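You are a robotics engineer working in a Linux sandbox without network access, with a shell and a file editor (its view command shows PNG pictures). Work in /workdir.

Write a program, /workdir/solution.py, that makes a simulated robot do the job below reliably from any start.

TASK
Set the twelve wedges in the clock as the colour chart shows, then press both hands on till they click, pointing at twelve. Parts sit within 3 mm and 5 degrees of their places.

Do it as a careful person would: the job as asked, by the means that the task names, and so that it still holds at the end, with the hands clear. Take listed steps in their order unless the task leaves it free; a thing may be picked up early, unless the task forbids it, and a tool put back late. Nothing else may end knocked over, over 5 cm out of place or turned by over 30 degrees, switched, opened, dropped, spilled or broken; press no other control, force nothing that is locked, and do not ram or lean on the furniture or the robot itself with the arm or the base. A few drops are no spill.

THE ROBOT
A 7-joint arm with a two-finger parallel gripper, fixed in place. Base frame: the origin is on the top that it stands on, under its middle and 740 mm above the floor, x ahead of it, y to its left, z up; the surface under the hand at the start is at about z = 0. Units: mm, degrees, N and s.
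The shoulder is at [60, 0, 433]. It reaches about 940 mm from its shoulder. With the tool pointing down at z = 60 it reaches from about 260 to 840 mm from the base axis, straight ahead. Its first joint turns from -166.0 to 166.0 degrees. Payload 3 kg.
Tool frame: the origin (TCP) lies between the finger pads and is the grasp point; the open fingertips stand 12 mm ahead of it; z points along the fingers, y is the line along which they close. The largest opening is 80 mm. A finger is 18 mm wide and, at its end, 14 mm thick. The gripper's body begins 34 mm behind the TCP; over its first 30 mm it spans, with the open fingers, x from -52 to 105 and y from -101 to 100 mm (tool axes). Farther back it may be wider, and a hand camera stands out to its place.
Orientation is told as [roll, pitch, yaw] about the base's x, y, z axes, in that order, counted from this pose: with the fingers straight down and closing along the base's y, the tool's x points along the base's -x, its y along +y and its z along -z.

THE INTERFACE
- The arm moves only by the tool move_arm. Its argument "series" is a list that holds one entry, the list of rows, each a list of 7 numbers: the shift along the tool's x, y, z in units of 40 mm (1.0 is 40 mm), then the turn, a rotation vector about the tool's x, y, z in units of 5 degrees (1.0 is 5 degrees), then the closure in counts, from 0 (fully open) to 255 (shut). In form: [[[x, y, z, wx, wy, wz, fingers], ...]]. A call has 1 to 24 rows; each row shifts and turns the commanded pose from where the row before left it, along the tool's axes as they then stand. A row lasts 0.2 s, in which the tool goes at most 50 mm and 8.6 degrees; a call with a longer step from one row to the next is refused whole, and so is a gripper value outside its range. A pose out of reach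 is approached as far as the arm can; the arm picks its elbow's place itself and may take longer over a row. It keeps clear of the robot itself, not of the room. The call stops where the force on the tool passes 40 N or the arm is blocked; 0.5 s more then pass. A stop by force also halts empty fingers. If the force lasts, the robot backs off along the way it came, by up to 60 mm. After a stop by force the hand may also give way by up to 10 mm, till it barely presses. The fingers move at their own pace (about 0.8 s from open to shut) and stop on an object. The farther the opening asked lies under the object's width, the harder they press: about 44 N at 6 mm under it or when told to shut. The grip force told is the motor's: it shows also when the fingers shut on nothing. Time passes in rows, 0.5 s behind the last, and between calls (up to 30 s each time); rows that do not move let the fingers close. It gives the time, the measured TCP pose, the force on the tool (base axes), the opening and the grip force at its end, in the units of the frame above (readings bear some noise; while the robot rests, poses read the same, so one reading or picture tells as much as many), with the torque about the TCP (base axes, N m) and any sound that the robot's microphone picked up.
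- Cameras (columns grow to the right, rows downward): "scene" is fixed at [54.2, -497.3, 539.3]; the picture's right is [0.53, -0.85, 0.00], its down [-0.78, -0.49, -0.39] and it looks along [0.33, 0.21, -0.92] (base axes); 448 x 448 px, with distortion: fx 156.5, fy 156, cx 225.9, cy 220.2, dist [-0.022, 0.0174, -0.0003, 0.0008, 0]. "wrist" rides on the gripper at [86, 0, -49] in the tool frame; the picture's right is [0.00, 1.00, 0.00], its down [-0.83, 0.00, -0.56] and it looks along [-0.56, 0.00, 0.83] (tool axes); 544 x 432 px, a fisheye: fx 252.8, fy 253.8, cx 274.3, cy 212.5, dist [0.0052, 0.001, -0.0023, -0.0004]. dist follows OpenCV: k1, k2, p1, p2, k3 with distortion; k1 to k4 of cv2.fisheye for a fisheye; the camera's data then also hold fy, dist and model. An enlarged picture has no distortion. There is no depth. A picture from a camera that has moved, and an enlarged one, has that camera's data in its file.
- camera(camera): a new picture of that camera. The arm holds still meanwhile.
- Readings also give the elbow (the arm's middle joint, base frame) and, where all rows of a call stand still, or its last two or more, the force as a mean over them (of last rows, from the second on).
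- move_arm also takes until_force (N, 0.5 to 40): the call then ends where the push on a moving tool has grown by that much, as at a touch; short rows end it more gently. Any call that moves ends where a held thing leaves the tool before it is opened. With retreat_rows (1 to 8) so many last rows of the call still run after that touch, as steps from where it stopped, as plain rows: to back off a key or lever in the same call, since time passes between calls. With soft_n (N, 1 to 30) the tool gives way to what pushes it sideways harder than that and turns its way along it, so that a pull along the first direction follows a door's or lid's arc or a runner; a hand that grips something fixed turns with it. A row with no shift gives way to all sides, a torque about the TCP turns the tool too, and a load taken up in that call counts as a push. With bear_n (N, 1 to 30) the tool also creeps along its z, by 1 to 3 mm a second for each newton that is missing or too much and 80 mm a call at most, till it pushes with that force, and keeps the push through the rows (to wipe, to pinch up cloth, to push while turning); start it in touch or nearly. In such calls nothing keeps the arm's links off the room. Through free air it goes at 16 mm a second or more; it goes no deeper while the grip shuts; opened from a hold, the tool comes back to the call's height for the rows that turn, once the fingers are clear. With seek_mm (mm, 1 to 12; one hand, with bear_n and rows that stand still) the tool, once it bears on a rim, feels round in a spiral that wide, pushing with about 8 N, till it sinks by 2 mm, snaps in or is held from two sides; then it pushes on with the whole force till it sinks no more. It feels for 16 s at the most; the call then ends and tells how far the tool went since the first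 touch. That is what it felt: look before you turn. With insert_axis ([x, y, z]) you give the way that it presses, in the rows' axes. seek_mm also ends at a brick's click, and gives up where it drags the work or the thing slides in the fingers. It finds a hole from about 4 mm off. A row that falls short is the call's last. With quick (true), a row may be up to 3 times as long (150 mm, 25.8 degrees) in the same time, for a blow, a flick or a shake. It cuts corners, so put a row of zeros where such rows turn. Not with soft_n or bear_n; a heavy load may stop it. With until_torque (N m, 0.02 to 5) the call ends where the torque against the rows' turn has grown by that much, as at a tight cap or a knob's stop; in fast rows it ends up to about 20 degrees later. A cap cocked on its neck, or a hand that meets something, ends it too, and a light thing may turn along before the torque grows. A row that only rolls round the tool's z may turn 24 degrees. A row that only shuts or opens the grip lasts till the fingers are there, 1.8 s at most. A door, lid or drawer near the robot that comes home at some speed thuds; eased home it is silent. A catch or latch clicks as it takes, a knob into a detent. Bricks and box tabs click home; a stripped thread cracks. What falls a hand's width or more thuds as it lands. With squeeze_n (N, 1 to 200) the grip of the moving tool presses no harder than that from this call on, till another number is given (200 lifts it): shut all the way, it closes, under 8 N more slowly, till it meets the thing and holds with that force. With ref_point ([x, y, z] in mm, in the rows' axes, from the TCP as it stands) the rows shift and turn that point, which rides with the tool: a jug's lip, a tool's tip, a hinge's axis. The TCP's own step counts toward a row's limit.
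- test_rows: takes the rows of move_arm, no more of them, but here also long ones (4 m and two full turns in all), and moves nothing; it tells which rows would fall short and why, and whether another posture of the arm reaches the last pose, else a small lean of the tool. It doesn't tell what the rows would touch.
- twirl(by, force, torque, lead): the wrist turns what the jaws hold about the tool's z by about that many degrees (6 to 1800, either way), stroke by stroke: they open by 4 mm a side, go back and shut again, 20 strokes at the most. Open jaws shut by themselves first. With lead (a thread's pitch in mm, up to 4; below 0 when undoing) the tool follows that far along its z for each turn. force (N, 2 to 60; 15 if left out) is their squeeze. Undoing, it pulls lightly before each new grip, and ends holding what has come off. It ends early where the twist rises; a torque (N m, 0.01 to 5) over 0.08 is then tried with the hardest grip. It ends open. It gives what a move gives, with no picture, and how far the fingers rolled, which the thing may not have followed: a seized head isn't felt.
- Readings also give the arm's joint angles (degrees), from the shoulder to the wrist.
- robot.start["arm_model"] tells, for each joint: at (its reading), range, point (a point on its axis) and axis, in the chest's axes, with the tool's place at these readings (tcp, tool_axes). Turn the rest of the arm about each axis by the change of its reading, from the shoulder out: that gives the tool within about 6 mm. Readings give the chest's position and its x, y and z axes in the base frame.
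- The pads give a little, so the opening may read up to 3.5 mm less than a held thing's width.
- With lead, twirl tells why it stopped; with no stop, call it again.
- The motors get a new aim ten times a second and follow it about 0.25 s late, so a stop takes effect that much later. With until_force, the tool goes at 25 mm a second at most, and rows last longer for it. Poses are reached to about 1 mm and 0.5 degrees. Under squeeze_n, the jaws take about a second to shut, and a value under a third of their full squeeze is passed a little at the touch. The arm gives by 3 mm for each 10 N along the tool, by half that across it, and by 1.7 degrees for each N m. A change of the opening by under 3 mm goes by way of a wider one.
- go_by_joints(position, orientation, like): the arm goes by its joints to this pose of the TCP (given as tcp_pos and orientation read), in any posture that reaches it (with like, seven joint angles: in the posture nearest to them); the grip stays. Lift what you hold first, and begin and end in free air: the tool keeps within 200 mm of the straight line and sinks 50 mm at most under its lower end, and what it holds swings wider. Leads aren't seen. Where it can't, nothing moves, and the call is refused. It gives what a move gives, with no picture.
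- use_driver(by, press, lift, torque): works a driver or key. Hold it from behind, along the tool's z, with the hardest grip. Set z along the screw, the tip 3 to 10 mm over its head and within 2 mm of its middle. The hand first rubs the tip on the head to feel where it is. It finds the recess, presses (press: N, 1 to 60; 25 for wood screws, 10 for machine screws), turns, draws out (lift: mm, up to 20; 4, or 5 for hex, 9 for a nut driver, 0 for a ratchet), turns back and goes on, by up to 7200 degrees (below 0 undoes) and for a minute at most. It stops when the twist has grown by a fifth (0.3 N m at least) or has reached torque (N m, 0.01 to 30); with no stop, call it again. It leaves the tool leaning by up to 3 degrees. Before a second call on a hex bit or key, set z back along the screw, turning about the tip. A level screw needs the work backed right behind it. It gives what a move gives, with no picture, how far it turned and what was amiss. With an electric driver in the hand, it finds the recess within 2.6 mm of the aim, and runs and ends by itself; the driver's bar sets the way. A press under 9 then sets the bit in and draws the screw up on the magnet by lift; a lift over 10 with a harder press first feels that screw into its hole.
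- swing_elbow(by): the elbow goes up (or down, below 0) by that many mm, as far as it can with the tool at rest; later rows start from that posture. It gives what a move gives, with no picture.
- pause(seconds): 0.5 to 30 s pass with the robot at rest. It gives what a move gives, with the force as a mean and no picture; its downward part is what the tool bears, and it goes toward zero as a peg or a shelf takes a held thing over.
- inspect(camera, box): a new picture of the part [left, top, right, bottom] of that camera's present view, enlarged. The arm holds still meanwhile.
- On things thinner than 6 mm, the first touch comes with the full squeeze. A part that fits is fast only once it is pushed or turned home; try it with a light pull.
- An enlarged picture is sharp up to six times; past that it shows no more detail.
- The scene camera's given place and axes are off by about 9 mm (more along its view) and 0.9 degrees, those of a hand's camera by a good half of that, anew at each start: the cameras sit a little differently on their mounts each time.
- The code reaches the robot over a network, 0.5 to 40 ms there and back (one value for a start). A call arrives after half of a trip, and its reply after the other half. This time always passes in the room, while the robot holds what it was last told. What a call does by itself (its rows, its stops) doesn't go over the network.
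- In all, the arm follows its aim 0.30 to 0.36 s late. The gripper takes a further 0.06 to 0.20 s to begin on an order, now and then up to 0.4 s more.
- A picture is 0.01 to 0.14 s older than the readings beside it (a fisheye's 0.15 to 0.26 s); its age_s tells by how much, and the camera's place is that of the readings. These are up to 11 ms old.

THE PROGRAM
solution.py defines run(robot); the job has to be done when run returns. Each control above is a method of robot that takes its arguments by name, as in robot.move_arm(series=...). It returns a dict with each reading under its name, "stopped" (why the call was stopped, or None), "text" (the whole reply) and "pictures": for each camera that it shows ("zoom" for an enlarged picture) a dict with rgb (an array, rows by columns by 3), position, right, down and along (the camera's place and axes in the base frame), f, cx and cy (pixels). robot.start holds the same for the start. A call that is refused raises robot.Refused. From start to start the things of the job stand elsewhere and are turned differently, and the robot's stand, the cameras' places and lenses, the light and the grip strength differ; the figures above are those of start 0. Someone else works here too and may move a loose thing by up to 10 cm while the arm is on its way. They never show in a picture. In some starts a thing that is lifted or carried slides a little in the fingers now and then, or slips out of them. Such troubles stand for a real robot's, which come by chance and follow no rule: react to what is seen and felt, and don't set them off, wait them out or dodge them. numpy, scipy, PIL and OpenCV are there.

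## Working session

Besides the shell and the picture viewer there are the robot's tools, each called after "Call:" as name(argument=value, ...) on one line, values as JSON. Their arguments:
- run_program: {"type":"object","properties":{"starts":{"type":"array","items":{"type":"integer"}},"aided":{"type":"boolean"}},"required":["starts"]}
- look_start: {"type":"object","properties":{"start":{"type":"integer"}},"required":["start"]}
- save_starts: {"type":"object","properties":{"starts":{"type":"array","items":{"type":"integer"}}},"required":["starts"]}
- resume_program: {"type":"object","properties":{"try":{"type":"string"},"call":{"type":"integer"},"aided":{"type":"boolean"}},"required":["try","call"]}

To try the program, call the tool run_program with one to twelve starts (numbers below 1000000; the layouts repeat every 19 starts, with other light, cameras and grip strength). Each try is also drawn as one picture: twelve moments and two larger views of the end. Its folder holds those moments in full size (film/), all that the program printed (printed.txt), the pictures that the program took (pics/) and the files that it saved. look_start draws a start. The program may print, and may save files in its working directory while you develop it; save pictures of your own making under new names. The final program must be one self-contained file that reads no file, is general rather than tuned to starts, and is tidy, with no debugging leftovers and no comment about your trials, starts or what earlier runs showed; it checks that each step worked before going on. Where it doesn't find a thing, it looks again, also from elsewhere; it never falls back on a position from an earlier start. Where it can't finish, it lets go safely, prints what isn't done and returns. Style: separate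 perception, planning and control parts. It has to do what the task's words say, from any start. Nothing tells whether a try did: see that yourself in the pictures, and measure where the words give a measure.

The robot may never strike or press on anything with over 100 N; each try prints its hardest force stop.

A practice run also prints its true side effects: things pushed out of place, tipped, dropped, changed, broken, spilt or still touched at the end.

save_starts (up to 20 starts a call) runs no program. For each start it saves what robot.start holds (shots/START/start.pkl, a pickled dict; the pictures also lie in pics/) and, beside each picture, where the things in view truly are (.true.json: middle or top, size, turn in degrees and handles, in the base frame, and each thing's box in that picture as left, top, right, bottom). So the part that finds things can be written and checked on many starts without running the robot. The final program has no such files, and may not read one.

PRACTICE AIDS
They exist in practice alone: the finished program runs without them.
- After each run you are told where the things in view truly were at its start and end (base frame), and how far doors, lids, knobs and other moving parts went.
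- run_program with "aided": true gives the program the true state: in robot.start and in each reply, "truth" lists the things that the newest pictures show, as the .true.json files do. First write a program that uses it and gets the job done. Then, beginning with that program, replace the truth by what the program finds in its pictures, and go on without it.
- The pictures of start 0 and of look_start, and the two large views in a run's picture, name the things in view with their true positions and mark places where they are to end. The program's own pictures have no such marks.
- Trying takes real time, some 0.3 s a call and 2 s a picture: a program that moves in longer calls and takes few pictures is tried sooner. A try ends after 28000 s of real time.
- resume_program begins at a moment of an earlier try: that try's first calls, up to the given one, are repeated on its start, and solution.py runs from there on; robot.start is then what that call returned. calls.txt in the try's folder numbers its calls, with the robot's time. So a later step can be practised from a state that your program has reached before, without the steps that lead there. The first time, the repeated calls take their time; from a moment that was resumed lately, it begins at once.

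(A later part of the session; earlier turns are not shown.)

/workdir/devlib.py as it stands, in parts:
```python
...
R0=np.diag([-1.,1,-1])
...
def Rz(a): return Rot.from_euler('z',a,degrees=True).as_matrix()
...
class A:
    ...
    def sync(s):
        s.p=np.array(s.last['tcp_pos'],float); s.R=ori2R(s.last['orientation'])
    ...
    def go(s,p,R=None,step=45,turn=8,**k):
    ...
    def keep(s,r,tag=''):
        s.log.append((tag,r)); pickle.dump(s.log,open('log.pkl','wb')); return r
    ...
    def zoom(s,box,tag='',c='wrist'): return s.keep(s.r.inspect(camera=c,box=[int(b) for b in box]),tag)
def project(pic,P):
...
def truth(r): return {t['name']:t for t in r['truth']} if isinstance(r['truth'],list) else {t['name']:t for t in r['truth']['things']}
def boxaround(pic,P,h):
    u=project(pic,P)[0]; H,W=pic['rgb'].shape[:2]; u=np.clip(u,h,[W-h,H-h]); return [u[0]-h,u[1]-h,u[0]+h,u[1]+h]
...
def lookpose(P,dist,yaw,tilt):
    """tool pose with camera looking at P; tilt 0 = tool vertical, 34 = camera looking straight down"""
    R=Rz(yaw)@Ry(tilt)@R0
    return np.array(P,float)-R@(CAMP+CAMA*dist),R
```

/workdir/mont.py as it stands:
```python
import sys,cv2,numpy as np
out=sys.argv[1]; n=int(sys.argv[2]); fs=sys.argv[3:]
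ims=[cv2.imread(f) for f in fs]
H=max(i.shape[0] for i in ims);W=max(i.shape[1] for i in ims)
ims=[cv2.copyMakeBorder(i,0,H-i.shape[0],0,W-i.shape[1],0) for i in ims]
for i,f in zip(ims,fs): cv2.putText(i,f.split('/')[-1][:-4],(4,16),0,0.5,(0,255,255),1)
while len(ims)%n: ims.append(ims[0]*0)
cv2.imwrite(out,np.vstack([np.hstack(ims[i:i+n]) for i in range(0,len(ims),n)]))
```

View /workdir/runs/006_start0/film.png

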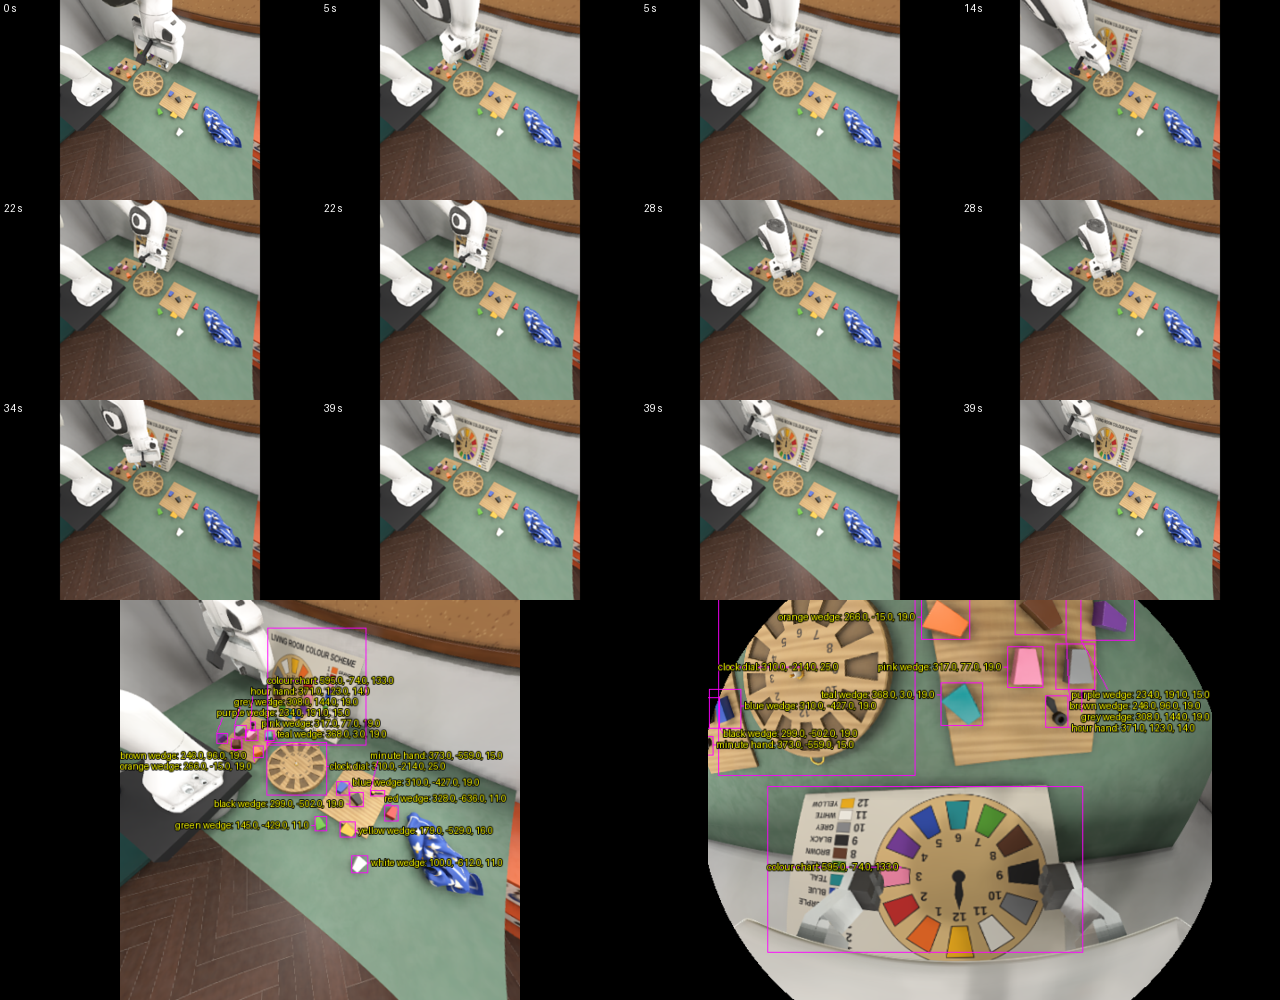

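```bash
cd /workdir; cat > fitdial.py <<'E'
import pickle,numpy as np,cv2,sys
from devlib import *
from scipy.optimize import least_squares
from scipy.ndimage import map_coordinates,gaussian_filter1d
L=pickle.load(open('runs/005_start0/log.pkl','rb'))
def corrected(pic,m):
    R=np.c_[pic['right'],pic['down'],pic['along']]; R=Rot.from_matrix(R).as_matrix()
    q=dict(pic); q['position']=pic['position']+R@m[:3]; R=R@Rot.from_rotvec(m[3:6],degrees=True).as_matrix()
    q['right'],q['down'],q['along']=R.T; return q
def model(g,pose):
    r1,r2,w1,w2=g; C=np.array([[r1,-w1],[r2,-w2],[r2,w2],[r1,w1]]); P=[];Tn=[]
    for k in range(12):
        R=Rz(pose[3]+30*k)
        for i in range(4):
            a,b=C[i],C[(i+1)%4]
            for t in np.linspace(.2,.8,5):
                P.append(R@np.r_[a+t*(b-a),0]+pose[:3]); Tn.append(R@np.r_[b-a,0]/np.linalg.norm(b-a))
    return np.array(P),np.array(Tn)
if __name__=='__main__':
  for kind,tag in [('zoom','dial'),('wrist','dial_f')]:
    pics=[r['pictures'][kind] for t,r in L if t==tag]
    x=np.r_[np.zeros(6),310,-214,24,-6,70,116,11,19.5,1,0,0]
    def cam(p,x):
        q=corrected(p,x[:6]); q['cx']=q['cx']+x[15];q['cy']=q['cy']+x[16]; q['f']=q['f']*x[14]
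        if 'fy' in q: q['fy']=q['fy']*x[14]
        return q
    for it,rng in enumerate([14,10,6,4,3,2,2,2,2]):
        obs=[]
        P,Tn=model(x[10:14],x[6:10])
        for p in pics:
            q=cam(p,x); u=project(q,P); t=project(q,P+Tn*.1)-u; t/=np.linalg.norm(t,axis=1)[:,None]
            n=np.c_[t[:,1],-t[:,0]]; out=project(q,P+np.cross(Tn,[0,0,1])*.1)-u; n*=np.sign((n*out).sum(1))[:,None]
            s=np.arange(-rng-2,rng+2.01,.25); G=p['rgb'].astype(float)@[.5,.4,.1]
            pr=np.mean([map_coordinates(G,(u[:,None]+n[:,None]*s[None,:,None]+k*t[:,None]).transpose(2,0,1)[::-1],order=1) for k in (-1,0,1)],0)
            d=gaussian_filter1d(pr,3,axis=1,order=1); j=d[:,8:-8].argmax(1)+8; i=np.arange(len(j))
            off=s[j]+.25*.5*(d[i,j-1]-d[i,j+1])/(d[i,j-1]-2*d[i,j]+d[i,j+1]-1e-9)
            obs.append((u+n*off[:,None],n,(d[i,j]>2)&(abs(off)<rng)))
        def res(x):
            P,_=model(x[10:14],x[6:10])
            w=1e3 if it<6 else 1e-3
            return np.r_[np.concatenate([(((project(cam(p,x),P)-o)*n).sum(1))[ok] for p,(o,n,ok) in zip(pics,obs)]),(x[14]-1)*w*100,x[15:]*w]
        r=least_squares(res,x,loss='cauchy',f_scale=max(.3,rng/6),x_scale='jac'); x=r.x
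        if it in(5,8): print(kind,np.round(x,3).tolist(),np.median(abs(r.fun)))
    k=0
    for o in obs: n=o[2].sum(); print(round(float(np.median(abs(r.fun[k:k+n]))),2),end=' '); k+=n
    print()
E
python3 fitdial.py
```

```text
zoom [1.4, -2.021, -13.29, -0.244, -0.046, 0.547, 299.821, -212.66, 26.736, -6.502, 71.23, 116.198, 10.377, 18.407, 1.0, -0.0, -0.0] 0.3712950529012837
zoom [-0.127, -3.085, -13.057, -0.18, -0.045, 0.447, 299.653, -212.612, 26.69, -6.341, 72.292, 117.865, 10.536, 18.676, 0.985, -2.185, -1.848] 0.35037804432705516
0.97 0.78 0.13 0.4 0.21 0.39 0.51 0.29 0.26 
wrist [1.724, -1.857, -13.96, -0.331, -0.04, 0.611, 299.69, -212.621, 26.957, -6.568, 71.438, 116.392, 10.442, 18.282, 1.0, 0.0, -0.0] 0.32067563577683744
wrist [2.067, -1.237, -12.889, 2.567, 0.175, 0.773, 299.413, -212.498, 27.651, -6.772, 72.816, 118.881, 10.584, 18.743, 0.976, 1.105, -11.975] 0.3031234305531807
1.02 0.61 0.12 0.33 0.34 0.23 0.77 0.13 0.36 
```

```bash
cd /workdir; cat > fitdial2.py <<'E'
from fitdial import *
def measure(p,q,P,Tn,rng):
    u=project(q,P); t=project(q,P+Tn*.1)-u; t/=np.linalg.norm(t,axis=1)[:,None]
    n=np.c_[t[:,1],-t[:,0]]; out=project(q,P+np.cross(Tn,[0,0,1])*.1)-u; n*=np.sign((n*out).sum(1))[:,None]
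    s=np.arange(-rng-2,rng+2.01,.25); G=p['rgb'].astype(float)@[.5,.4,.1]
    pr=np.mean([map_coordinates(G,(u[:,None]+n[:,None]*s[None,:,None]+k*t[:,None]).transpose(2,0,1)[::-1],order=1) for k in (-1,0,1)],0)
    d=gaussian_filter1d(pr,3,axis=1,order=1); j=d[:,8:-8].argmax(1)+8; i=np.arange(len(j))
    off=s[j]+.25*.5*(d[i,j-1]-d[i,j+1])/(d[i,j-1]-2*d[i,j]+d[i,j+1]-1e-9)
    return u+n*off[:,None],n,(d[i,j]>2)&(abs(off)<rng)
pics=[r['pictures']['zoom'] for t,r in L if t=='dial']
g=np.array([71.23,116.2,10.38,18.4]); pose=np.array([299.8,-212.66,26.7,-6.4])
M=[np.array([1.4,-2,-13,-.24,-.05,.55]) for p in pics]
for it,rng in enumerate([6,4,3,3,3,3]):
    P,Tn=model(g,pose); obs=[measure(p,corrected(p,m),P,Tn,rng) for p,m in zip(pics,M)]
    def res(x):
        P,_=model([x[0],116,x[1],x[2]],pose)
        return np.concatenate([(((project(corrected(p,m),P)-o)*n).sum(1))[ok] for p,m,(o,n,ok) in zip(pics,x[3:].reshape(-1,6),obs)])
    r=least_squares(res,np.r_[g[0],g[2:],np.ravel(M)],loss='cauchy',f_scale=.3,x_scale='jac'); g=np.r_[r.x[0],116,r.x[1:3]]; M=r.x[3:].reshape(-1,6)
print(g,np.median(abs(r.fun)))
for p,m in zip(pics,M):
    q=corrected(p,m); print(np.round(m,2), np.round(q['position']-p['position'],2), np.round(p['position']))
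pickle.dump((g,pose,M),open('v/dialfit.pkl','wb'))
E
python3 fitdial2.py
```

```text
[ 71.15012254 116.          10.36862528  18.3551206 ] 0.04335443477588809
[  1.1   -1.7  -12.98  -0.23  -0.35   0.39] [-4.83  1.15 12.16] [ 237. -213.  316.]
[  0.84   1.71 -12.95   0.27   0.12   0.19] [-2.05  3.24 12.52] [ 224. -127.  298.]
[ 1.180e+00 -5.000e-01 -1.278e+01  1.000e-02 -3.000e-02  4.200e-01] [ 1.83  3.26 12.29] [ 325. -143.  317.]
[  0.73  -0.41 -13.81   0.09   0.08   0.37] [ 2.65  0.76 13.56] [ 345. -194.  281.]
[ 6.900e-01 -8.300e-01 -1.258e+01  1.000e-02  4.000e-02  6.800e-01] [ 0.39  1.07 12.58] [ 310. -213.  286.]
[  1.21  -0.54 -12.57   0.1    0.03   0.44] [-7.56  1.27 10.05] [ 143. -214.  273.]
[  1.59  -1.5  -12.86  -0.21  -0.02   0.71] [-4.13 -2.51 12.11] [ 265. -269.  316.]
[  1.47  -0.8  -12.34   0.06  -0.1    0.52] [-1.18 -1.94 12.24] [ 313. -234.  304.]
[  1.84  -0.27 -12.75   0.12  -0.11   0.11] [-1.13  1.89 12.69] [ 296. -214.  224.]
```

```bash
cd /workdir; cat >> devlib.py <<'E'
def R2ori(R): return Rot.from_matrix(R@R0).as_euler('xyz',degrees=True)
class Kin:
    def __init__(s,start):
        m=start['arm_model']; s.at=np.array(m['at']); s.lim=np.array(m['range']); c=np.array(start['chest position'])
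        s.pt=np.array(m['point'])+c; s.ax=np.array(m['axis']); s.ax/=np.linalg.norm(s.ax,axis=1)[:,None]; s.tcp=np.array(m['tcp'])+c; s.R=Rot.from_matrix(np.array(m['tool_axes']).T).as_matrix()
    def fk(s,q):
        R=np.eye(3);t=np.zeros(3);P=[];X=[]
        Rs=Rot.from_rotvec(s.ax*np.radians(q-s.at)[:,None]).as_matrix()
        for i in range(7):
            P.append(R@s.pt[i]+t);X.append(R@s.ax[i]); t=t+R@(s.pt[i]-Rs[i]@s.pt[i]); R=R@Rs[i]
        return R@s.tcp+t,R@s.R,np.array(P),np.array(X)
    def ik(s,p,R):
        az=np.degrees(np.arctan2(p[1],p[0]-60)); yaw=np.degrees(np.arctan2(-R[1,0],-R[0,0]))
        q=np.array([az,10,0,130,0,40,(az-yaw+45+180)%360-180-45.]); W=np.array([1,1,.15,1,1,1,1])
        for i in range(100):
            pp,RR,P,X=s.fk(q); e=np.r_[p-pp,300*Rot.from_matrix(R@RR.T).as_rotvec()]
            if np.linalg.norm(e)<.5: return q
            J=np.r_[np.cross(X,pp-P).T,300*X.T]*W
            dq=np.degrees(W*(J.T@np.linalg.solve(J@J.T+100*np.eye(6),e))); q=np.clip(q+dq*min(1,15/abs(dq).max()),s.lim[:,0]+2,s.lim[:,1]-2)
def joints(s,p,R):
    if not hasattr(s,'kin'): s.kin=Kin(s.r.start)
    q=s.kin.ik(np.array(p,float),R); t0=s.last['clock']
    if q is None: print('no ik',p); return
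    try: s.last=s.r.go_by_joints(position=[float(v) for v in p],orientation=[float(v) for v in R2ori(R)],like=[float(v) for v in q])
    except s.r.Refused as e: print('refused',np.round(p),e); return
    s.sync(); print('J',np.round(np.array(s.last['tcp_pos'])-p,1),np.round(q),np.round(s.last['joint angles']),round(s.last['clock']-t0,1),s.last['stopped']); return s.last
A.joints=joints
E
cat > solution.py <<'E'
import sys,os,time; sys.path.insert(0,'/workdir')
from devlib import *
def run(robot):
    t0=time.time()
    a=A(robot); T=truth(robot.start)
    c=np.array([300,-212.7,26])
    def shot(tag,P,dist,yaw,tilt,h):
        p,R=lookpose(P,dist,yaw,tilt)
        if a.joints(p,R) is None: return
        a.keep(robot.pause(seconds=0.6),'pose')
        a.zoom(boxaround(dict(robot.start['pictures']['wrist'],position=np.zeros(3),right=np.array([1,0,0]),down=np.array([0,1,0]),along=np.array([0,0,1])),[0,0,1],h),tag)
    for dist,yaw,tilt in [(300,0,20),(300,-45,10),(300,-100,20),(260,-150,25),(260,-70,34),(300,0,0),(300,50,20),(280,90,30),(200,0,30),(160,-90,0),(160,-180,0),(450,0,30)]:
        shot('dial',c,dist,yaw,tilt,130 if dist>250 else 170)
    for dist,yaw,tilt in [(130,0,0),(150,-60,-15),(140,-120,0),(130,40,10)]:
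        shot('post',c+[0,0,10],dist,yaw,tilt,50)
    a.go(a.p+[0,0,80])
    for n in ['minute hand','blue wedge']:
        p=np.array(T[n]['centre'])
        for dist,yaw,tilt in [(150,0,25),(150,-60,0),(150,-130,0),(160,40,0)]:
            shot(n,p,dist,yaw,tilt,65)
    sc=robot.start['pictures']['scene']
    for R in [R0,Rz(-60)@R0,Rz(-150)@R0]:
        a.joints(np.array([250,-450,250]),R); robot.pause(seconds=.5); a.zoom(boxaround(sc,a.p+[0,0,90],110),'hand','scene')
    a.joints([380,-200,250],R0); a.joints([380,100,250],R0)
    p=np.array(T['hour hand']['centre'])
    for dist,yaw,tilt in [(150,0,25),(150,-60,0),(150,60,0),(160,20,0)]:
        shot('hour hand',p,dist,yaw,tilt,65)
    a.go([380,100,300],R0)
    for P,dist,yaw,tilt in [([170,0,50],400,0,65),([170,-50,50],400,-60,65),([170,50,50],400,60,65)]:
        shot('plate',P,dist,yaw,tilt,130)
    print('real',time.time()-t0)
E
```

```text
(no output)
```

Call:
run_program(starts=[0], aided=true)

```text
start 0: the program ran to its end; ended at 128 s after 97 calls; force stops 0; side effects: none; picture: runs/007_start0/film.png
truly, at the start (base frame, mm): clock dial middle [310.0, -214.0, 25.0], turned -96.0 degrees; yellow wedge middle [179.0, -529.0, 16.0], turned -5.0 degrees; orange wedge middle [266.0, -15.0, 19.0], turned 151.0 degrees; red wedge middle [328.0, -636.0, 11.0], turned 90.0 degrees; pink wedge middle [317.0, 77.0, 19.0], turned -86.0 degrees; purple wedge middle [234.0, 191.0, 15.0], turned 173.0 degrees; blue wedge middle [310.0, -427.0, 19.0], turned -92.0 degrees; teal wedge middle [368.0, 3.0, 19.0], turned 126.0 degrees; green wedge middle [145.0, -429.0, 11.0], turned 147.0 degrees; brown wedge middle [246.0, 96.0, 19.0], turned 128.0 degrees; black wedge middle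 [299.0, -502.0, 19.0], turned -32.0 degrees; grey wedge middle [308.0, 144.0, 19.0], turned -80.0 degrees; white wedge middle [100.0, -612.0, 11.0], turned -99.0 degrees; hour hand middle [371.0, 123.0, 14.0], turned 125.0 degrees; minute hand middle [373.0, -559.0, 15.0], turned -151.0 degrees; wedge board middle [315.0, -495.0, 4.0], turned -90.0 degrees
truly, at the end (base frame, mm): clock dial middle [310.0, -214.0, 25.0], turned -96.0 degrees; yellow wedge middle [179.0, -529.0, 16.0], turned -5.0 degrees; orange wedge middle [266.0, -15.0, 19.0], turned 151.0 degrees; red wedge middle [328.0, -636.0, 11.0], turned 90.0 degrees; pink wedge middle [317.0, 77.0, 19.0], turned -86.0 degrees; purple wedge middle [234.0, 191.0, 15.0], turned 173.0 degrees; blue wedge middle [310.0, -427.0, 19.0], turned -92.0 degrees; teal wedge middle [368.0, 3.0, 19.0], turned 126.0 degrees; green wedge middle [145.0, -429.0, 11.0], turned 147.0 degrees; brown wedge middle [246.0, 96.0, 19.0], turned 128.0 degrees; black wedge middle [299.0, -502.0, 19.0], turned -32.0 degrees; grey wedge middle [308.0, 144.0, 19.0], turned -80.0 degrees; white wedge middle [100.0, -612.0, 11.0], turned -99.0 degrees; hour hand middle [371.0, 123.0, 14.0], turned 125.0 degrees; minute hand middle [373.0, -559.0, 15.0], turned -151.0 degrees; wedge board middle [322.0, 77.0, 4.0], turned -83.0 degrees
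7057  109.44503798]
J [ 0.  -0.2 -0.4] [-43.  20.   0. 165.  -0.  -5.  77.] [-43.  20.   1. 165.   4.  -5.  74.] 4.8 None
J [-0.1 -0.   0.4] [-43.  23.  -2. 155. -72.  10. -14.] [-42.  23.  -4. 155. -71.   9. -14.] 4.1 None
go [ 317.7 -197.8  172.1] -> [317.1, -198.3, 171.2] [0.0, 10.0, 40.0] F [-0.1, -0.1, 0.2] None t 51.6 []
J [-0.4 -0.2 -0.3] [-53.  58.  -0.  81. -23.  59. -39.] [-53.  58.  -1.  81. -23.  59. -39.] 3.2 None
J [-0.1 -0.5  0.8] [-61.  47.   0. 102.   0.  31.  -1.] [-60.  47.  -1. 102.   1.  30.  -2.] 2.9 None
J [0.1 0.1 0. ] [-61.  47.   0. 102.   0.  30.  69.] [-59.  47.  -2. 102.   2.  30.  68.] 3.6 None
J [0.4 0.2 0. ] [ -61.   46.    0.  103.    0.   31. -101.] [ -62.   46.    1.  103.   -2.   31. -100.] 5.9 None
J [-0.1  0.   0.2] [-52.  39.  -0. 118. -29.  43. -27.] [-50.  39.  -2. 118. -28.  42. -28.] 3.7 None
J [-0.2  0.1  0.1] [-60.  32.   0. 134.   0.  14.   0.] [-60.  32.   0. 134.  -0.  13.   1.] 2.7 None
J [-0.2  0.  -0.1] [-60.  32.   0. 134.   0.  13.  70.] [-58.  32.  -1. 134.   2.  13.  69.] 3.6 None
J [ 0.1 -0.3 -0.3] [ -60.   31.    0.  135.    0.   14. -100.] [-61.  31.   1. 135.  -1.  14. -99.] 5.9 None
J [0.  0.  0.1] [-67.   8.   0. 140.  -0.  33. -67.] [-65.   8.  -2. 140.   0.  33. -67.] 2.7 None
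J [ 0.4  0.1 -0.3] [-67.   8.   0. 140.  -0.  33.  -7.] [-64.   8.  -3. 140.   1.  33.  -7.] 3.3 None
J [ 0.4  0.3 -0.5] [-67.   8.   0. 140.  -0.  33.  83.] [-60.   8.  -6. 140.   1.  33.  82.] 4.0 None
J [-0.1  0.1 -0.4] [-32.  -8.  -0. 160.  -0.  28. -32.] [-33.  -8.   2. 160.   1.  27. -32.] 4.5 None
J [ 0.   0.  -0.1] [ 17. -15.  -0. 168.  -0.  27.  17.] [ 17. -15.   0. 168.   1.  27.  17.] 2.2 None
J [-0.1  0.2 -0.4] [ 18.  29.   0. 141.  13.  34.   5.] [ 18.  29.   0. 142.  13.  34.   6.] 2.1 None
J [-0.2  0.1 -0.1] [ 21.  24.   0. 162.  -0.  -6.  81.] [ 21.  24.   1. 162.   4.  -6.  78.] 3.7 None
J [-0.3  0.5 -0.5] [ 22.  24.   0. 162.  -0.  -6. -38.] [ 22.  24.  -2. 161.  -9.  -6. -31.] 4.8 None
J [-0.1 -0.2 -0.5] [ 22.  22.   0. 163.  -0.  -5.   2.] [ 21.  22.   3. 163.   9.  -5.  -6.] 2.8 None
go [380 100 300] -> [380.0, 101.2, 301.2] [-0.2, 0.0, 0.0] F [-0.3, 0.1, -0.4] None t 116.0 []
J [ 0.3 -0.5 -0.2] [ -0.  15.  -0. 128.  -0. 102.  -0.] [  0.  15.  -0. 128.  -0. 102.  -0.] 2.3 None
J [ 0.3  0.  -0.2] [-52.  14.  -0. 129.   7. 101.   5.] [-50.  14.  -2. 129.   8. 102.   4.] 3.4 None
J [ 0.1  0.1 -0.2] [ 52.  14.   0. 129.  -7. 101.  -5.] [ 52.  14.  -0. 130.  -7. 101.  -5.] 5.0 None
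real 150.91107749938965
```

```bash
cd /workdir; grep -v '^J\|^go' runs/007_start0/printed.txt | cut -c1-250; sed -i 's/005_start0/007_start0/' fitdial.py; sed -i "s/,('wrist','dial_f')\]/]/; s/x=np.r_\[np.zeros(6),310,-214,24,-6,70,116,11,19.5,1,0,0\]/x=np.r_[1.2,-.6,-12.8,0,0,.45,299.8,-212.7,26.7,-6.4,71.2,116,10.4,18.4,1,0,0]/; s/\[14,10,6,4,3,2,2,2,2\]/[6,4,3,3,3,2,2,2,2]/" fitdial.py; python3 fitdial.py; python3 fitdial2.py;  python3 mont.py v/a.png 3 $(ls runs/007_start0/pics/*zoom*.png | tail -10 | sed -n '1,3p;8,10p')
```

```text
no ik [ 218.  -212.7  226. ]
no ik [ 300.         -182.31459859  220.22905905]
no ik [ 291.19550687 -197.45017057  109.44503798]
real 150.91107749938965
zoom [1.161, -0.689, -9.873, 0.002, -0.046, 0.5, 299.725, -212.574, 25.692, -6.428, 70.66, 115.202, 10.302, 18.229, 1.0, -0.0, -0.0] 0.12131290846398046
zoom [0.845, -0.847, -9.895, 0.033, -0.099, 0.478, 299.709, -212.534, 25.733, -6.398, 70.795, 115.42, 10.318, 18.259, 0.998, -0.845, -0.413] 0.10920769545035588
0.25 0.14 0.05 0.21 0.07 0.23 0.08 0.08 0.14 0.08 
[ 71.14723189 116.          10.37169099  18.35756622] 0.045221885082641286
[  0.86  -0.55 -12.96  -0.02  -0.06   0.47] [-3.71  0.9  12.43] [ 228. -212.  317.]
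[ 1.410e+00 -1.900e-01 -1.306e+01  1.000e-02 -7.000e-02  5.000e-01] [-2.88  4.93 11.83] [ 214. -126.  300.]
[  1.36  -0.19 -12.88   0.03  -0.06   0.46] [ 1.89  3.05 12.45] [ 312. -141.  317.]
[  1.45  -0.29 -12.57   0.09  -0.11   0.44] [ 2.75 -0.07 12.35] [ 336. -192.  283.]
[  1.12  -0.15 -12.79   0.08  -0.05   0.48] [ 0.99  0.54 12.79] [ 300. -213.  286.]
[  1.38  -0.72 -12.96  -0.06  -0.08   0.46] [-3.52 -2.05 12.4 ] [ 253. -268.  317.]
[  1.17  -0.36 -12.44   0.04  -0.07   0.48] [-1.26  1.21 12.38] [ 286. -212.  225.]
[  1.2   -0.   -11.79  -0.    -0.04   0.47] [1.21 6.63 9.75] [ 300. -123.  158.]
[  1.61  -0.23 -11.93   0.    -0.1    0.44] [ 6.91 -1.65  9.72] [ 390. -213.  158.]
[  1.51   1.4  -13.96   0.22  -0.07   0.44] [ 0.4   1.53 14.02] [ 269. -213.  475.]
```

View /workdir/v/a.png

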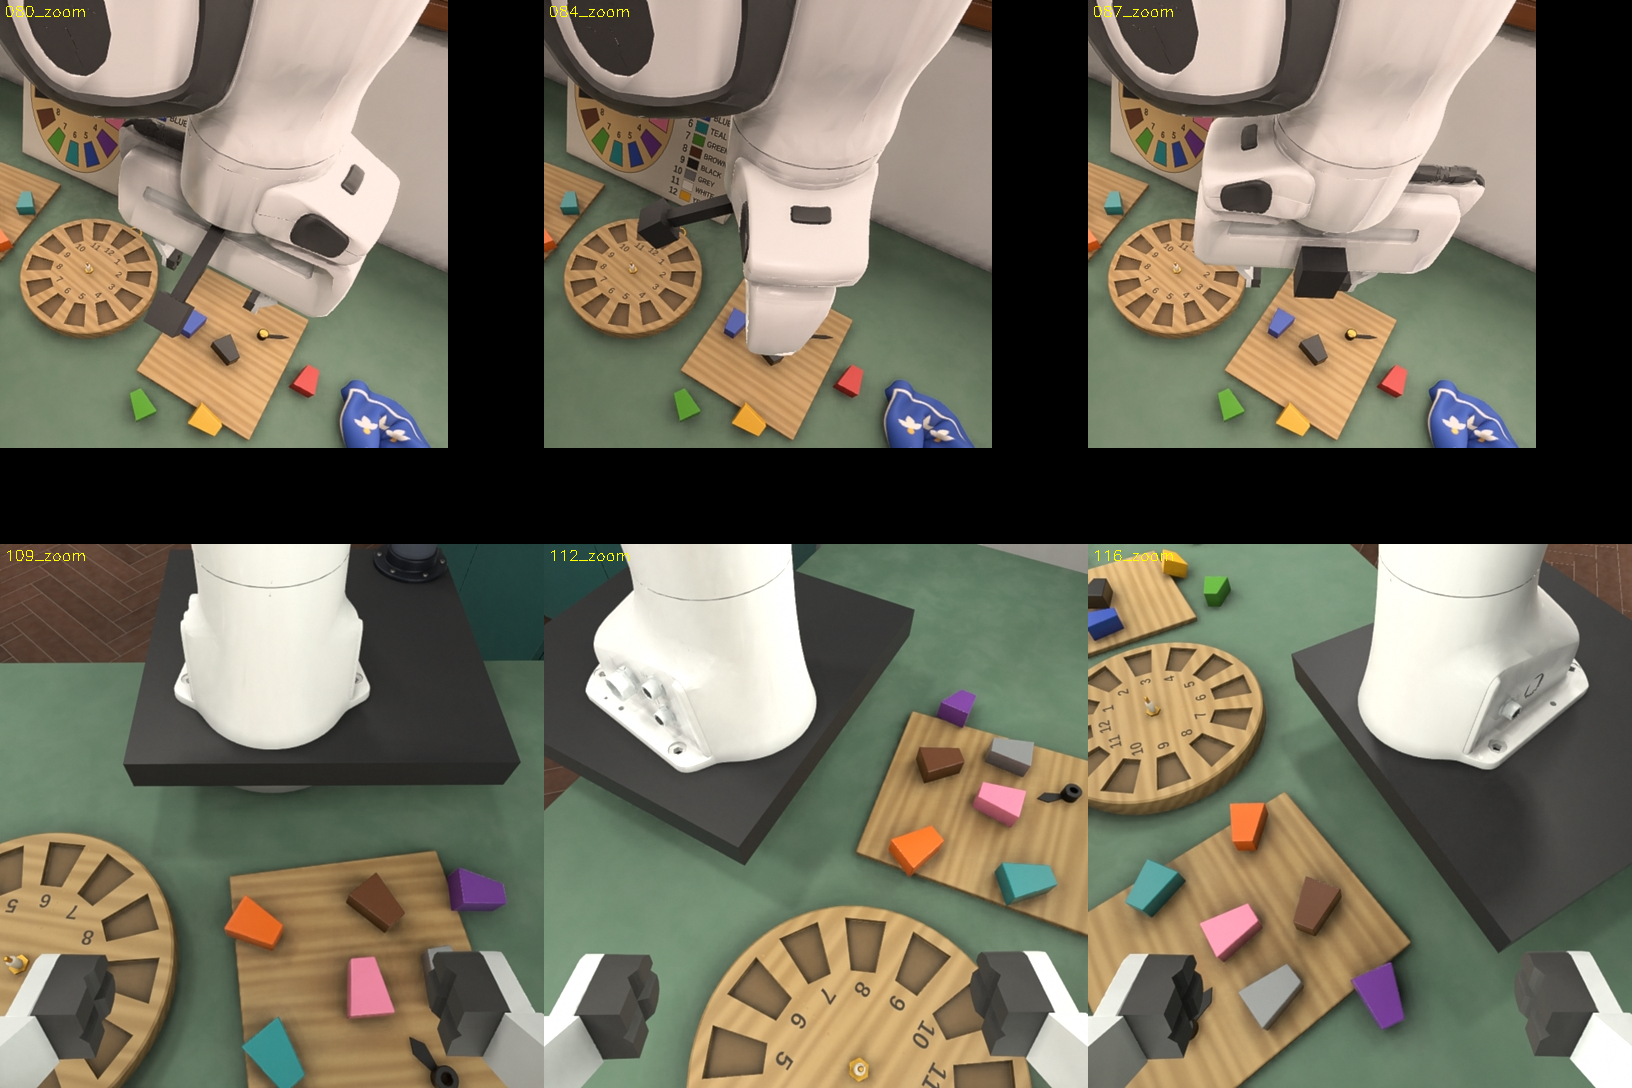

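```bash
cd /workdir; cat > tri.py <<'E'
from fitdial import *
M=np.array([1.161,-0.689,-9.873,0.002,-0.046,0.5])
def Z(tag): return [corrected(r['pictures']['zoom'],M) for t,r in L if t==tag]
def ray(p,u): d=p['right']*(u[0]-p['cx'])/p['f']+p['down']*(u[1]-p['cy'])/p['f']+p['along']; return d/np.linalg.norm(d)
def tri(ps,us):
    A=np.zeros((3,3));b=np.zeros(3)
    for p,u in zip(ps,us):
        if u is None: continue
        d=ray(p,u);N=np.eye(3)-np.outer(d,d);A+=N;b+=N@p['position']
    X=np.linalg.solve(A,b); return np.round(X,1),[round(float(np.linalg.norm(project(p,X)[0]-u)),1) for p,u in zip(ps,us) if u is not None]
def onz(p,u,z): d=ray(p,u); return p['position']+d*(z-p['position'][2])/d[2]
E
python3 - <<'E'
from tri import *
P=Z('plate')
for us in [[(124,219),(193,304),(204,112)],[(133,241),(201,321),(209,138)],[(520,218),(370,65),(421,390)],[(505,240),(366,96),(414,408)]]: print(tri(P,us))
print(onz(P[0],(272,249),0),onz(P[0],(272,205),100),onz(P[0],(410,10),100), onz(P[0],(50,118),0))
# silhouette fits
def fit(pics,pts_fn,x0,free,rngs=(8,5,3,2,2,2),name=''):
    x=np.array(x0,float)
    for rng in rngs:
        obs=[]
        for p in pics:
            u,n=pts_fn(x,p); t=np.c_[n[:,1],-n[:,0]]
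            s=np.arange(-rng-2,rng+2.01,.25)
            pr=np.stack([np.mean([map_coordinates(p['rgb'][...,c].astype(float),(u[:,None]+n[:,None]*s[None,:,None]+k*t[:,None]).transpose(2,0,1)[::-1],order=1) for k in (-1,0,1)],0) for c in range(3)],-1)
            d=np.linalg.norm(gaussian_filter1d(pr,3,axis=1,order=1),axis=-1); j=d[:,8:-8].argmax(1)+8; i=np.arange(len(j))
            off=s[j]+np.clip(.125*(d[i,j-1]-d[i,j+1])/(d[i,j-1]-2*d[i,j]+d[i,j+1]-1e-9),-.2,.2)
            obs.append((u+n*off[:,None],n,(d[i,j]>1.5)&(abs(off)<rng)))
        def res(y):
            xx=x.copy();xx[free]=y
            return np.concatenate([(((pts_fn(xx,p,x)[0]-o)*n).sum(1))[ok] for p,(o,n,ok) in zip(pics,obs)])
        r=least_squares(res,x[free],loss='cauchy',f_scale=max(.4,rng/5)); x[free]=r.x
    print(name,np.round(x,2).tolist(),np.median(abs(r.fun)))
    ims=[]
    for p in pics:
        im=np.ascontiguousarray(p['rgb'][...,::-1])
        for u in pts_fn(x,p)[0]: cv2.circle(im,tuple(np.round(u).astype(int)),1,(0,0,255),-1)
        ims.append(im)
    return x,np.hstack(ims)
def wedge(x,p,x0=None):
    def V(x):
        l,w1,w2,h,rad=x[4:9]; C=[[-l/2+rad,-w1/2+rad*.84],[l/2-rad,-w2/2+rad*1.18],[l/2-rad,w2/2-rad*1.18],[-l/2+rad,w1/2-rad*.84]]
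        return np.array([[*c,z] for z in (-h/2+rad,h/2-rad) for c in C])@Rz(x[3]).T+x[:3]
    h=cv2.convexHull(project(p,V(x if x0 is None else x0)).astype(np.float32),returnPoints=False)[:,0]
    W=V(x);U=[];N=[]
    for a,b in zip(h,np.roll(h,-1)):
        P=W[a]+np.linspace(.1,.9,10)[:,None]*(W[b]-W[a]); nn=np.cross(W[b]-W[a],W[a]-p['position']); nn/=np.linalg.norm(nn); nn*=np.sign(nn@(W[a]-x[:3]))
        u=project(p,P+nn*x[8]); t=u[-1]-u[0]; t/=np.linalg.norm(t); U.append(u);N.append(np.tile([t[1],-t[0]],(10,1)))
    return np.vstack(U),np.vstack(N)
x,im1=fit(Z('blue wedge'),wedge,[310,-427,19,-2,44,20,36,22,1],[0,1,2,3,4,5,6,7],name='wedge')
x,im1=fit(Z('blue wedge'),wedge,x,list(range(9)),name='wedge')
import subprocess
cv2.imwrite('v/a.png',np.vstack([im1,np.hstack([p['rgb'][...,::-1] for p in Z('minute hand')]),np.hstack([p['rgb'][...,::-1] for p in Z('hour hand')]),np.hstack([p['rgb'][...,::-1] for p in Z('post')+Z('post')[:1]])])[:, :1632])
E
```

```text
(array([ 144.8, -129.2,   98.5]), [1.5, 1.4, 0.2])
(array([ 145.2, -128.8,   65.1]), [2.1, 1.7, 1.1])
(array([148.3, 213.4, 103.8]), [2.5, 1.0, 3.5])
(array([146.4, 218.3,  63.8]), [3.3, 4.5, 5.1])
[109.8071206    0.81383105   0.        ] [129.98812375   1.25215621 100.        ] [-184.87664095  177.52726372  100.        ] [-109.83608472 -302.84801507    0.        ]
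wedge [310.17, -426.83, 18.93, -1.8, 43.73, 19.39, 35.64, 21.98, 1.0] 0.2699665771246952
wedge [310.17, -426.84, 18.82, -1.92, 43.33, 19.11, 34.91, 21.75, 0.22] 0.32230100107231247
```

View /workdir/v/a.png

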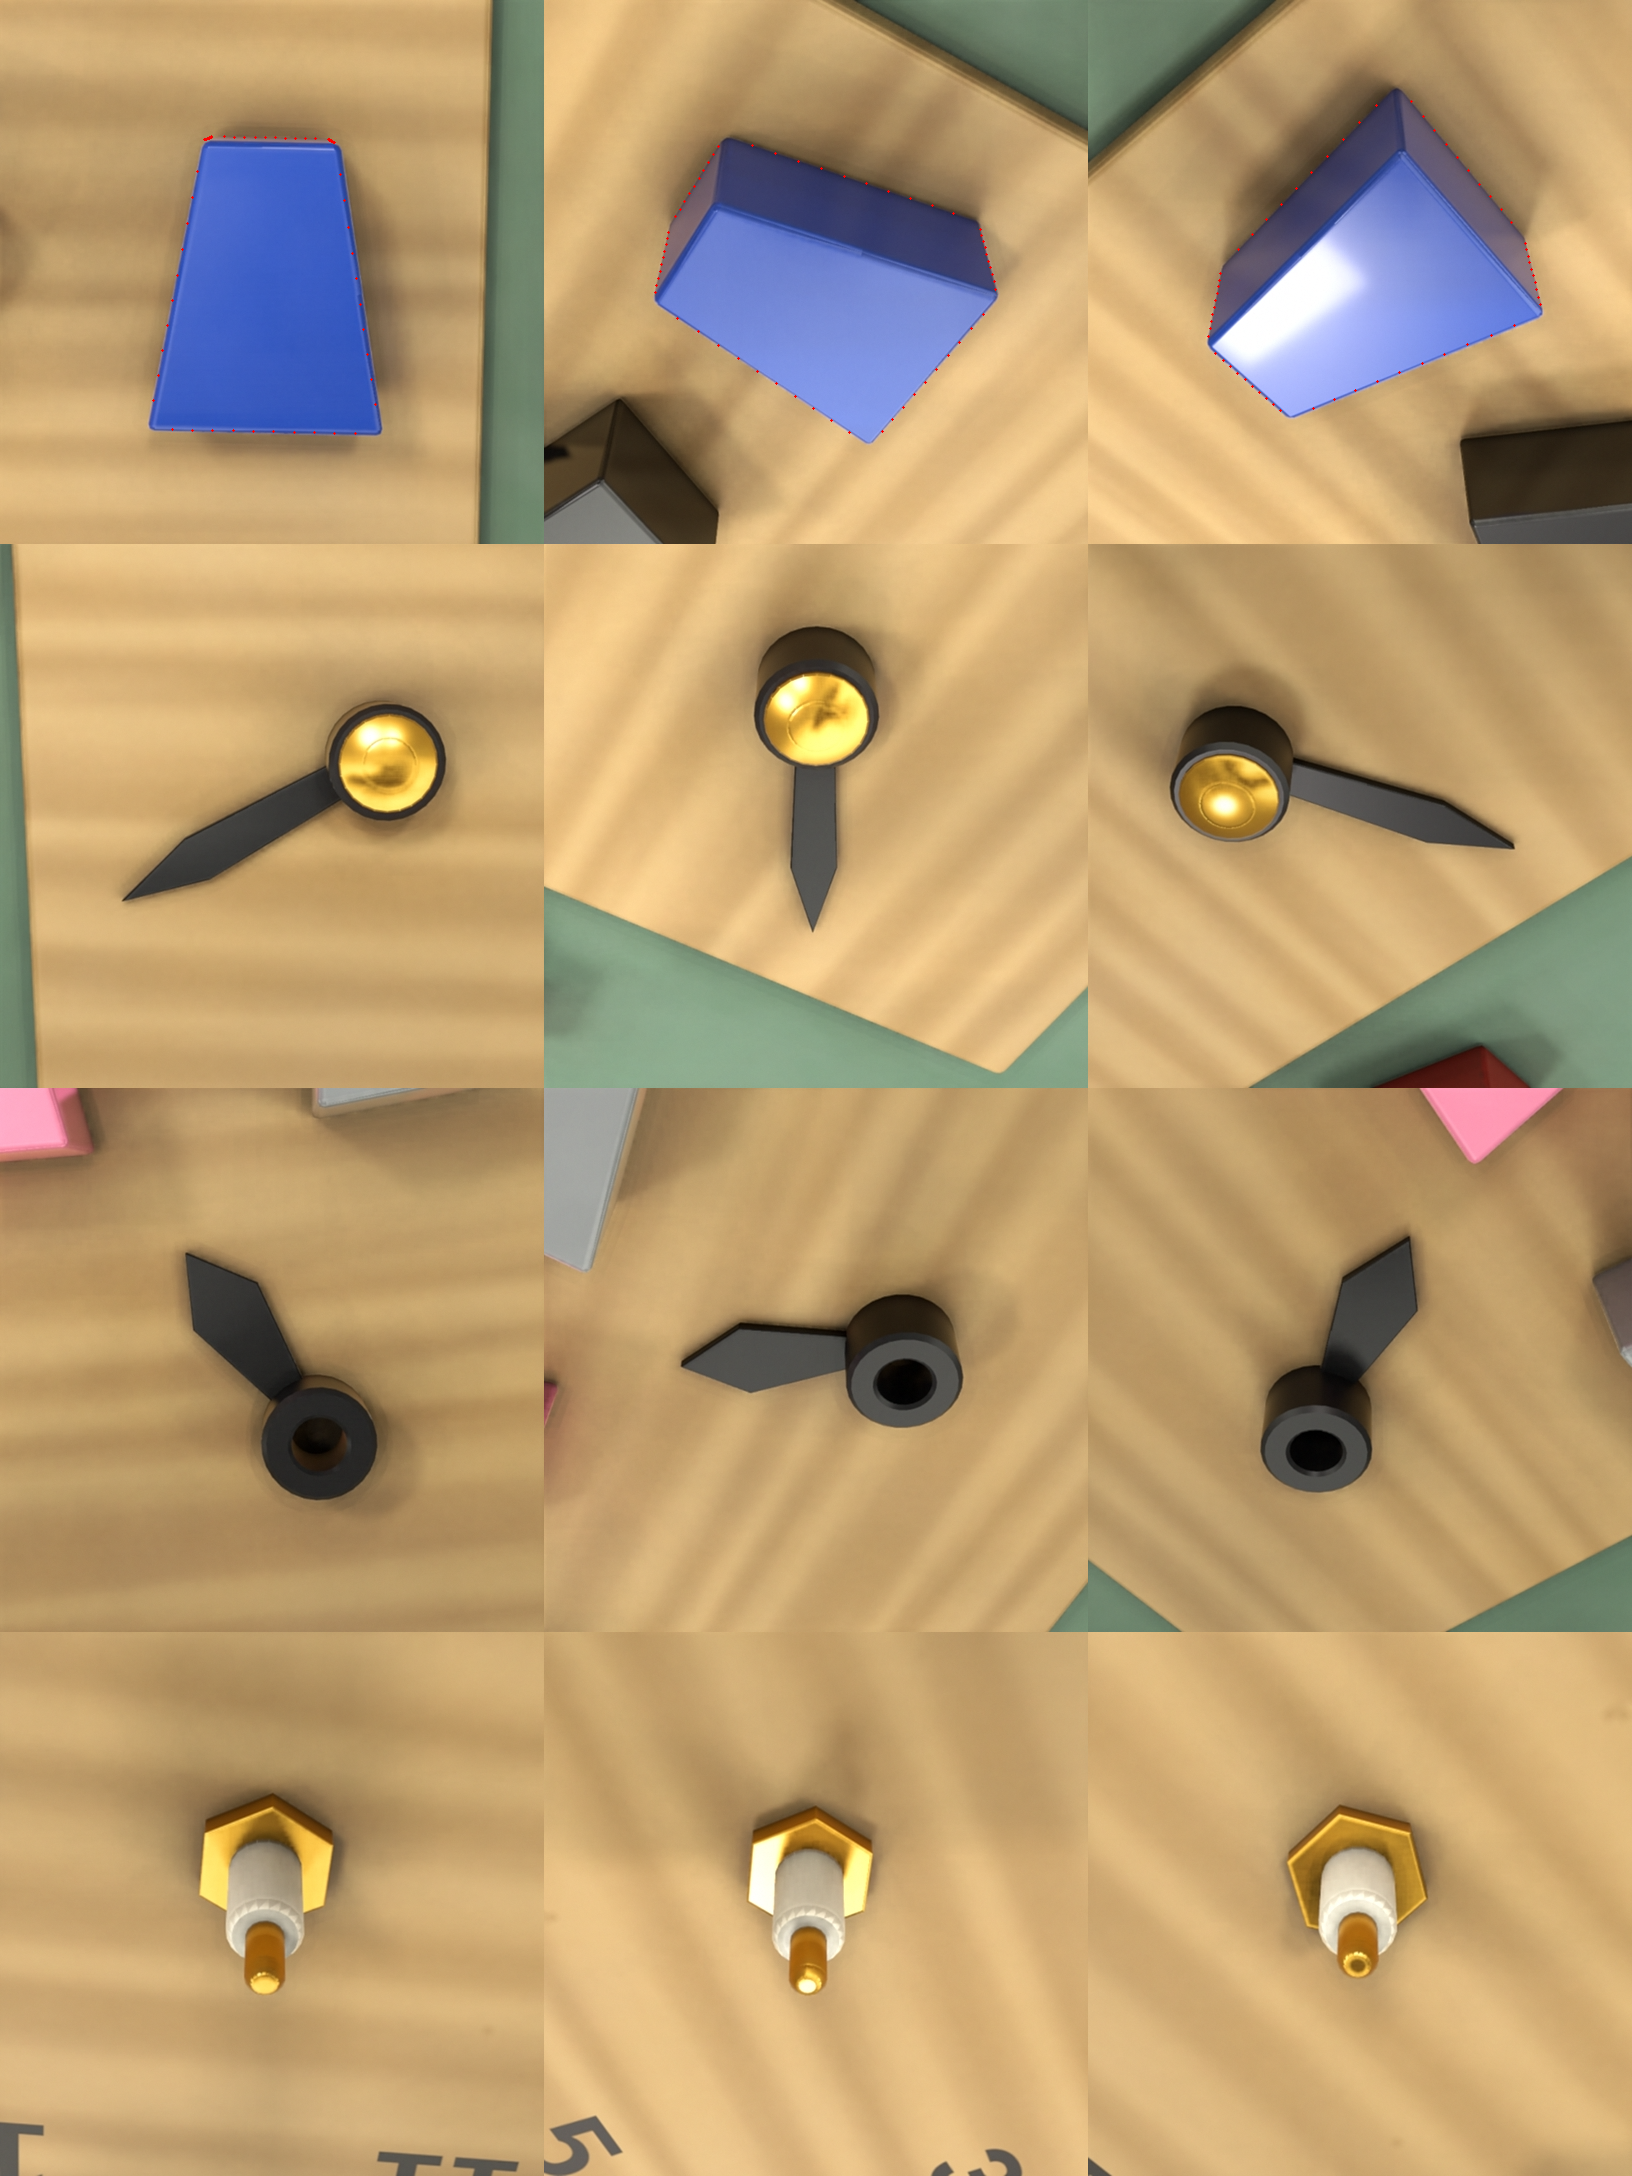

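```bash
cd /workdir; python3 - <<'E'
from tri import *
P=Z('minute hand')[:3]
print('min');
for us in [[(123,356),(269,387),(427,304)],[(186,294),(293,323),(339,298)],[(212,335),(247,323),(357,258)],[(186,294),(247,323),(339,298)],[(212,335),(293,323),(357,258)],[(389,219),(272,182),(139,257)]]: print(tri(P,us))
P=Z('hour hand')[:3];print('hour')
for us in [[(186,166),(138,277),(322,152)],[(257,195),(198,241),(329,223)],[(194,242),(206,304),(256,193)],[(319,356),(361,294),(228,363)]]: print(tri(P,us))
P=Z('post');print('post')
print(tri(P,[(264,351),(263,354),(270,333)]))
c=np.array([299.725,-212.574])
ims=[]
for p in P:
    im=np.ascontiguousarray(p['rgb'][140:400,150:400,::-1]); im=cv2.resize(im,None,fx=2,fy=2,interpolation=cv2.INTER_CUBIC)
    for z,r in [(28,4),(40,4),(49,2)]:
        a=np.radians(np.arange(0,360,15))
        for u in project(p,np.c_[c[0]+r*np.cos(a),c[1]+r*np.sin(a),z+0*a]): cv2.circle(im,tuple(np.round((u-[150,140])*2+.5).astype(int)),1,(255,0,0),-1)
    ims.append(im)
cv2.imwrite('v/a.png',np.hstack(ims))
# pocket depth: rectify
p=Z('dial')[8]
X,Y=np.meshgrid(np.arange(-150,150,.4),np.arange(-150,150,.4)); 
p=Z('dial')[4]
u=project(p,np.c_[X.ravel(),-Y.ravel(),0*X.ravel()]@Rz(-96.43).T+[*c,25.7]).astype(np.float32).reshape(*X.shape,2)
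cv2.imwrite('v/b.png',cv2.remap(p['rgb'][...,::-1].copy(),u[...,0],u[...,1],cv2.INTER_CUBIC))
L4=pickle.load(open('runs/004_start0/log.pkl','rb')); p=corrected([r['pictures']['zoom'] for t,r in L4 if t=='post'][1],M)
for z in (20,19,18,17,16): print(z,project(p,np.array([115.3,0,0])@Rz(-6.43).T+[*c,z]),project(p,np.array([115.3,18.3,0])@Rz(23.57).T+[*c,z]),project(p,np.array([115.3,-18.3,0])@Rz(23.57).T+[*c,z]))
print(project(p,np.array([115.3,0,0])@Rz(-6.43).T+[*c,25.7]),project(p,np.array([70.7,0,0])@Rz(-6.43).T+[*c,25.7]))
E
```

```text
min
(array([ 386.9, -583.1,    9.5]), [1.2, 0.5, 1.7])
(array([ 378.9, -569.9,   12.5]), [21.8, 27.4, 7.9])
(array([ 381.2, -570.5,    7.7]), [20.9, 29.6, 11.6])
(array([ 376.6, -572.4,    9.7]), [1.2, 0.6, 1.7])
(array([ 383.5, -568.4,    9.5]), [1.6, 1.6, 1.4])
(array([ 363.4, -540.6,   21.6]), [1.0, 1.6, 1.2])
hour
(array([353.8, 110.5,   9.4]), [1.0, 0.9, 2.1])
(array([358.8, 121.7,   9.8]), [0.7, 2.4, 1.8])
(array([365.9, 111.4,   9.6]), [1.4, 0.8, 2.1])
(array([382.9, 131. ,  19.2]), [0.3, 1.1, 1.0])
post
(array([ 299.7, -212.4,   49.6]), [1.7, 1.5, 1.5])
20 [[216.64501396 519.00164085]] [[644.78058307 469.77613786]] [[447.73880937 512.83766955]]
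19 [[216.88331461 513.29407515]] [[643.3231149  464.01014959]] [[447.09253023 507.12840446]]
18 [[217.11980373 507.62989769]] [[641.87721853 458.28994131]] [[446.45118574 501.46273234]]
17 [[217.35450189 502.00861559]] [[640.4427567  452.61496996]] [[445.81471959 495.84015581]]
16 [[217.58742937 496.42974342]] [[639.01959429 446.98470102]] [[445.18307635 490.26018504]]
[[215.25106609 552.38824266]] [[235.17701522 417.98434451]]
```

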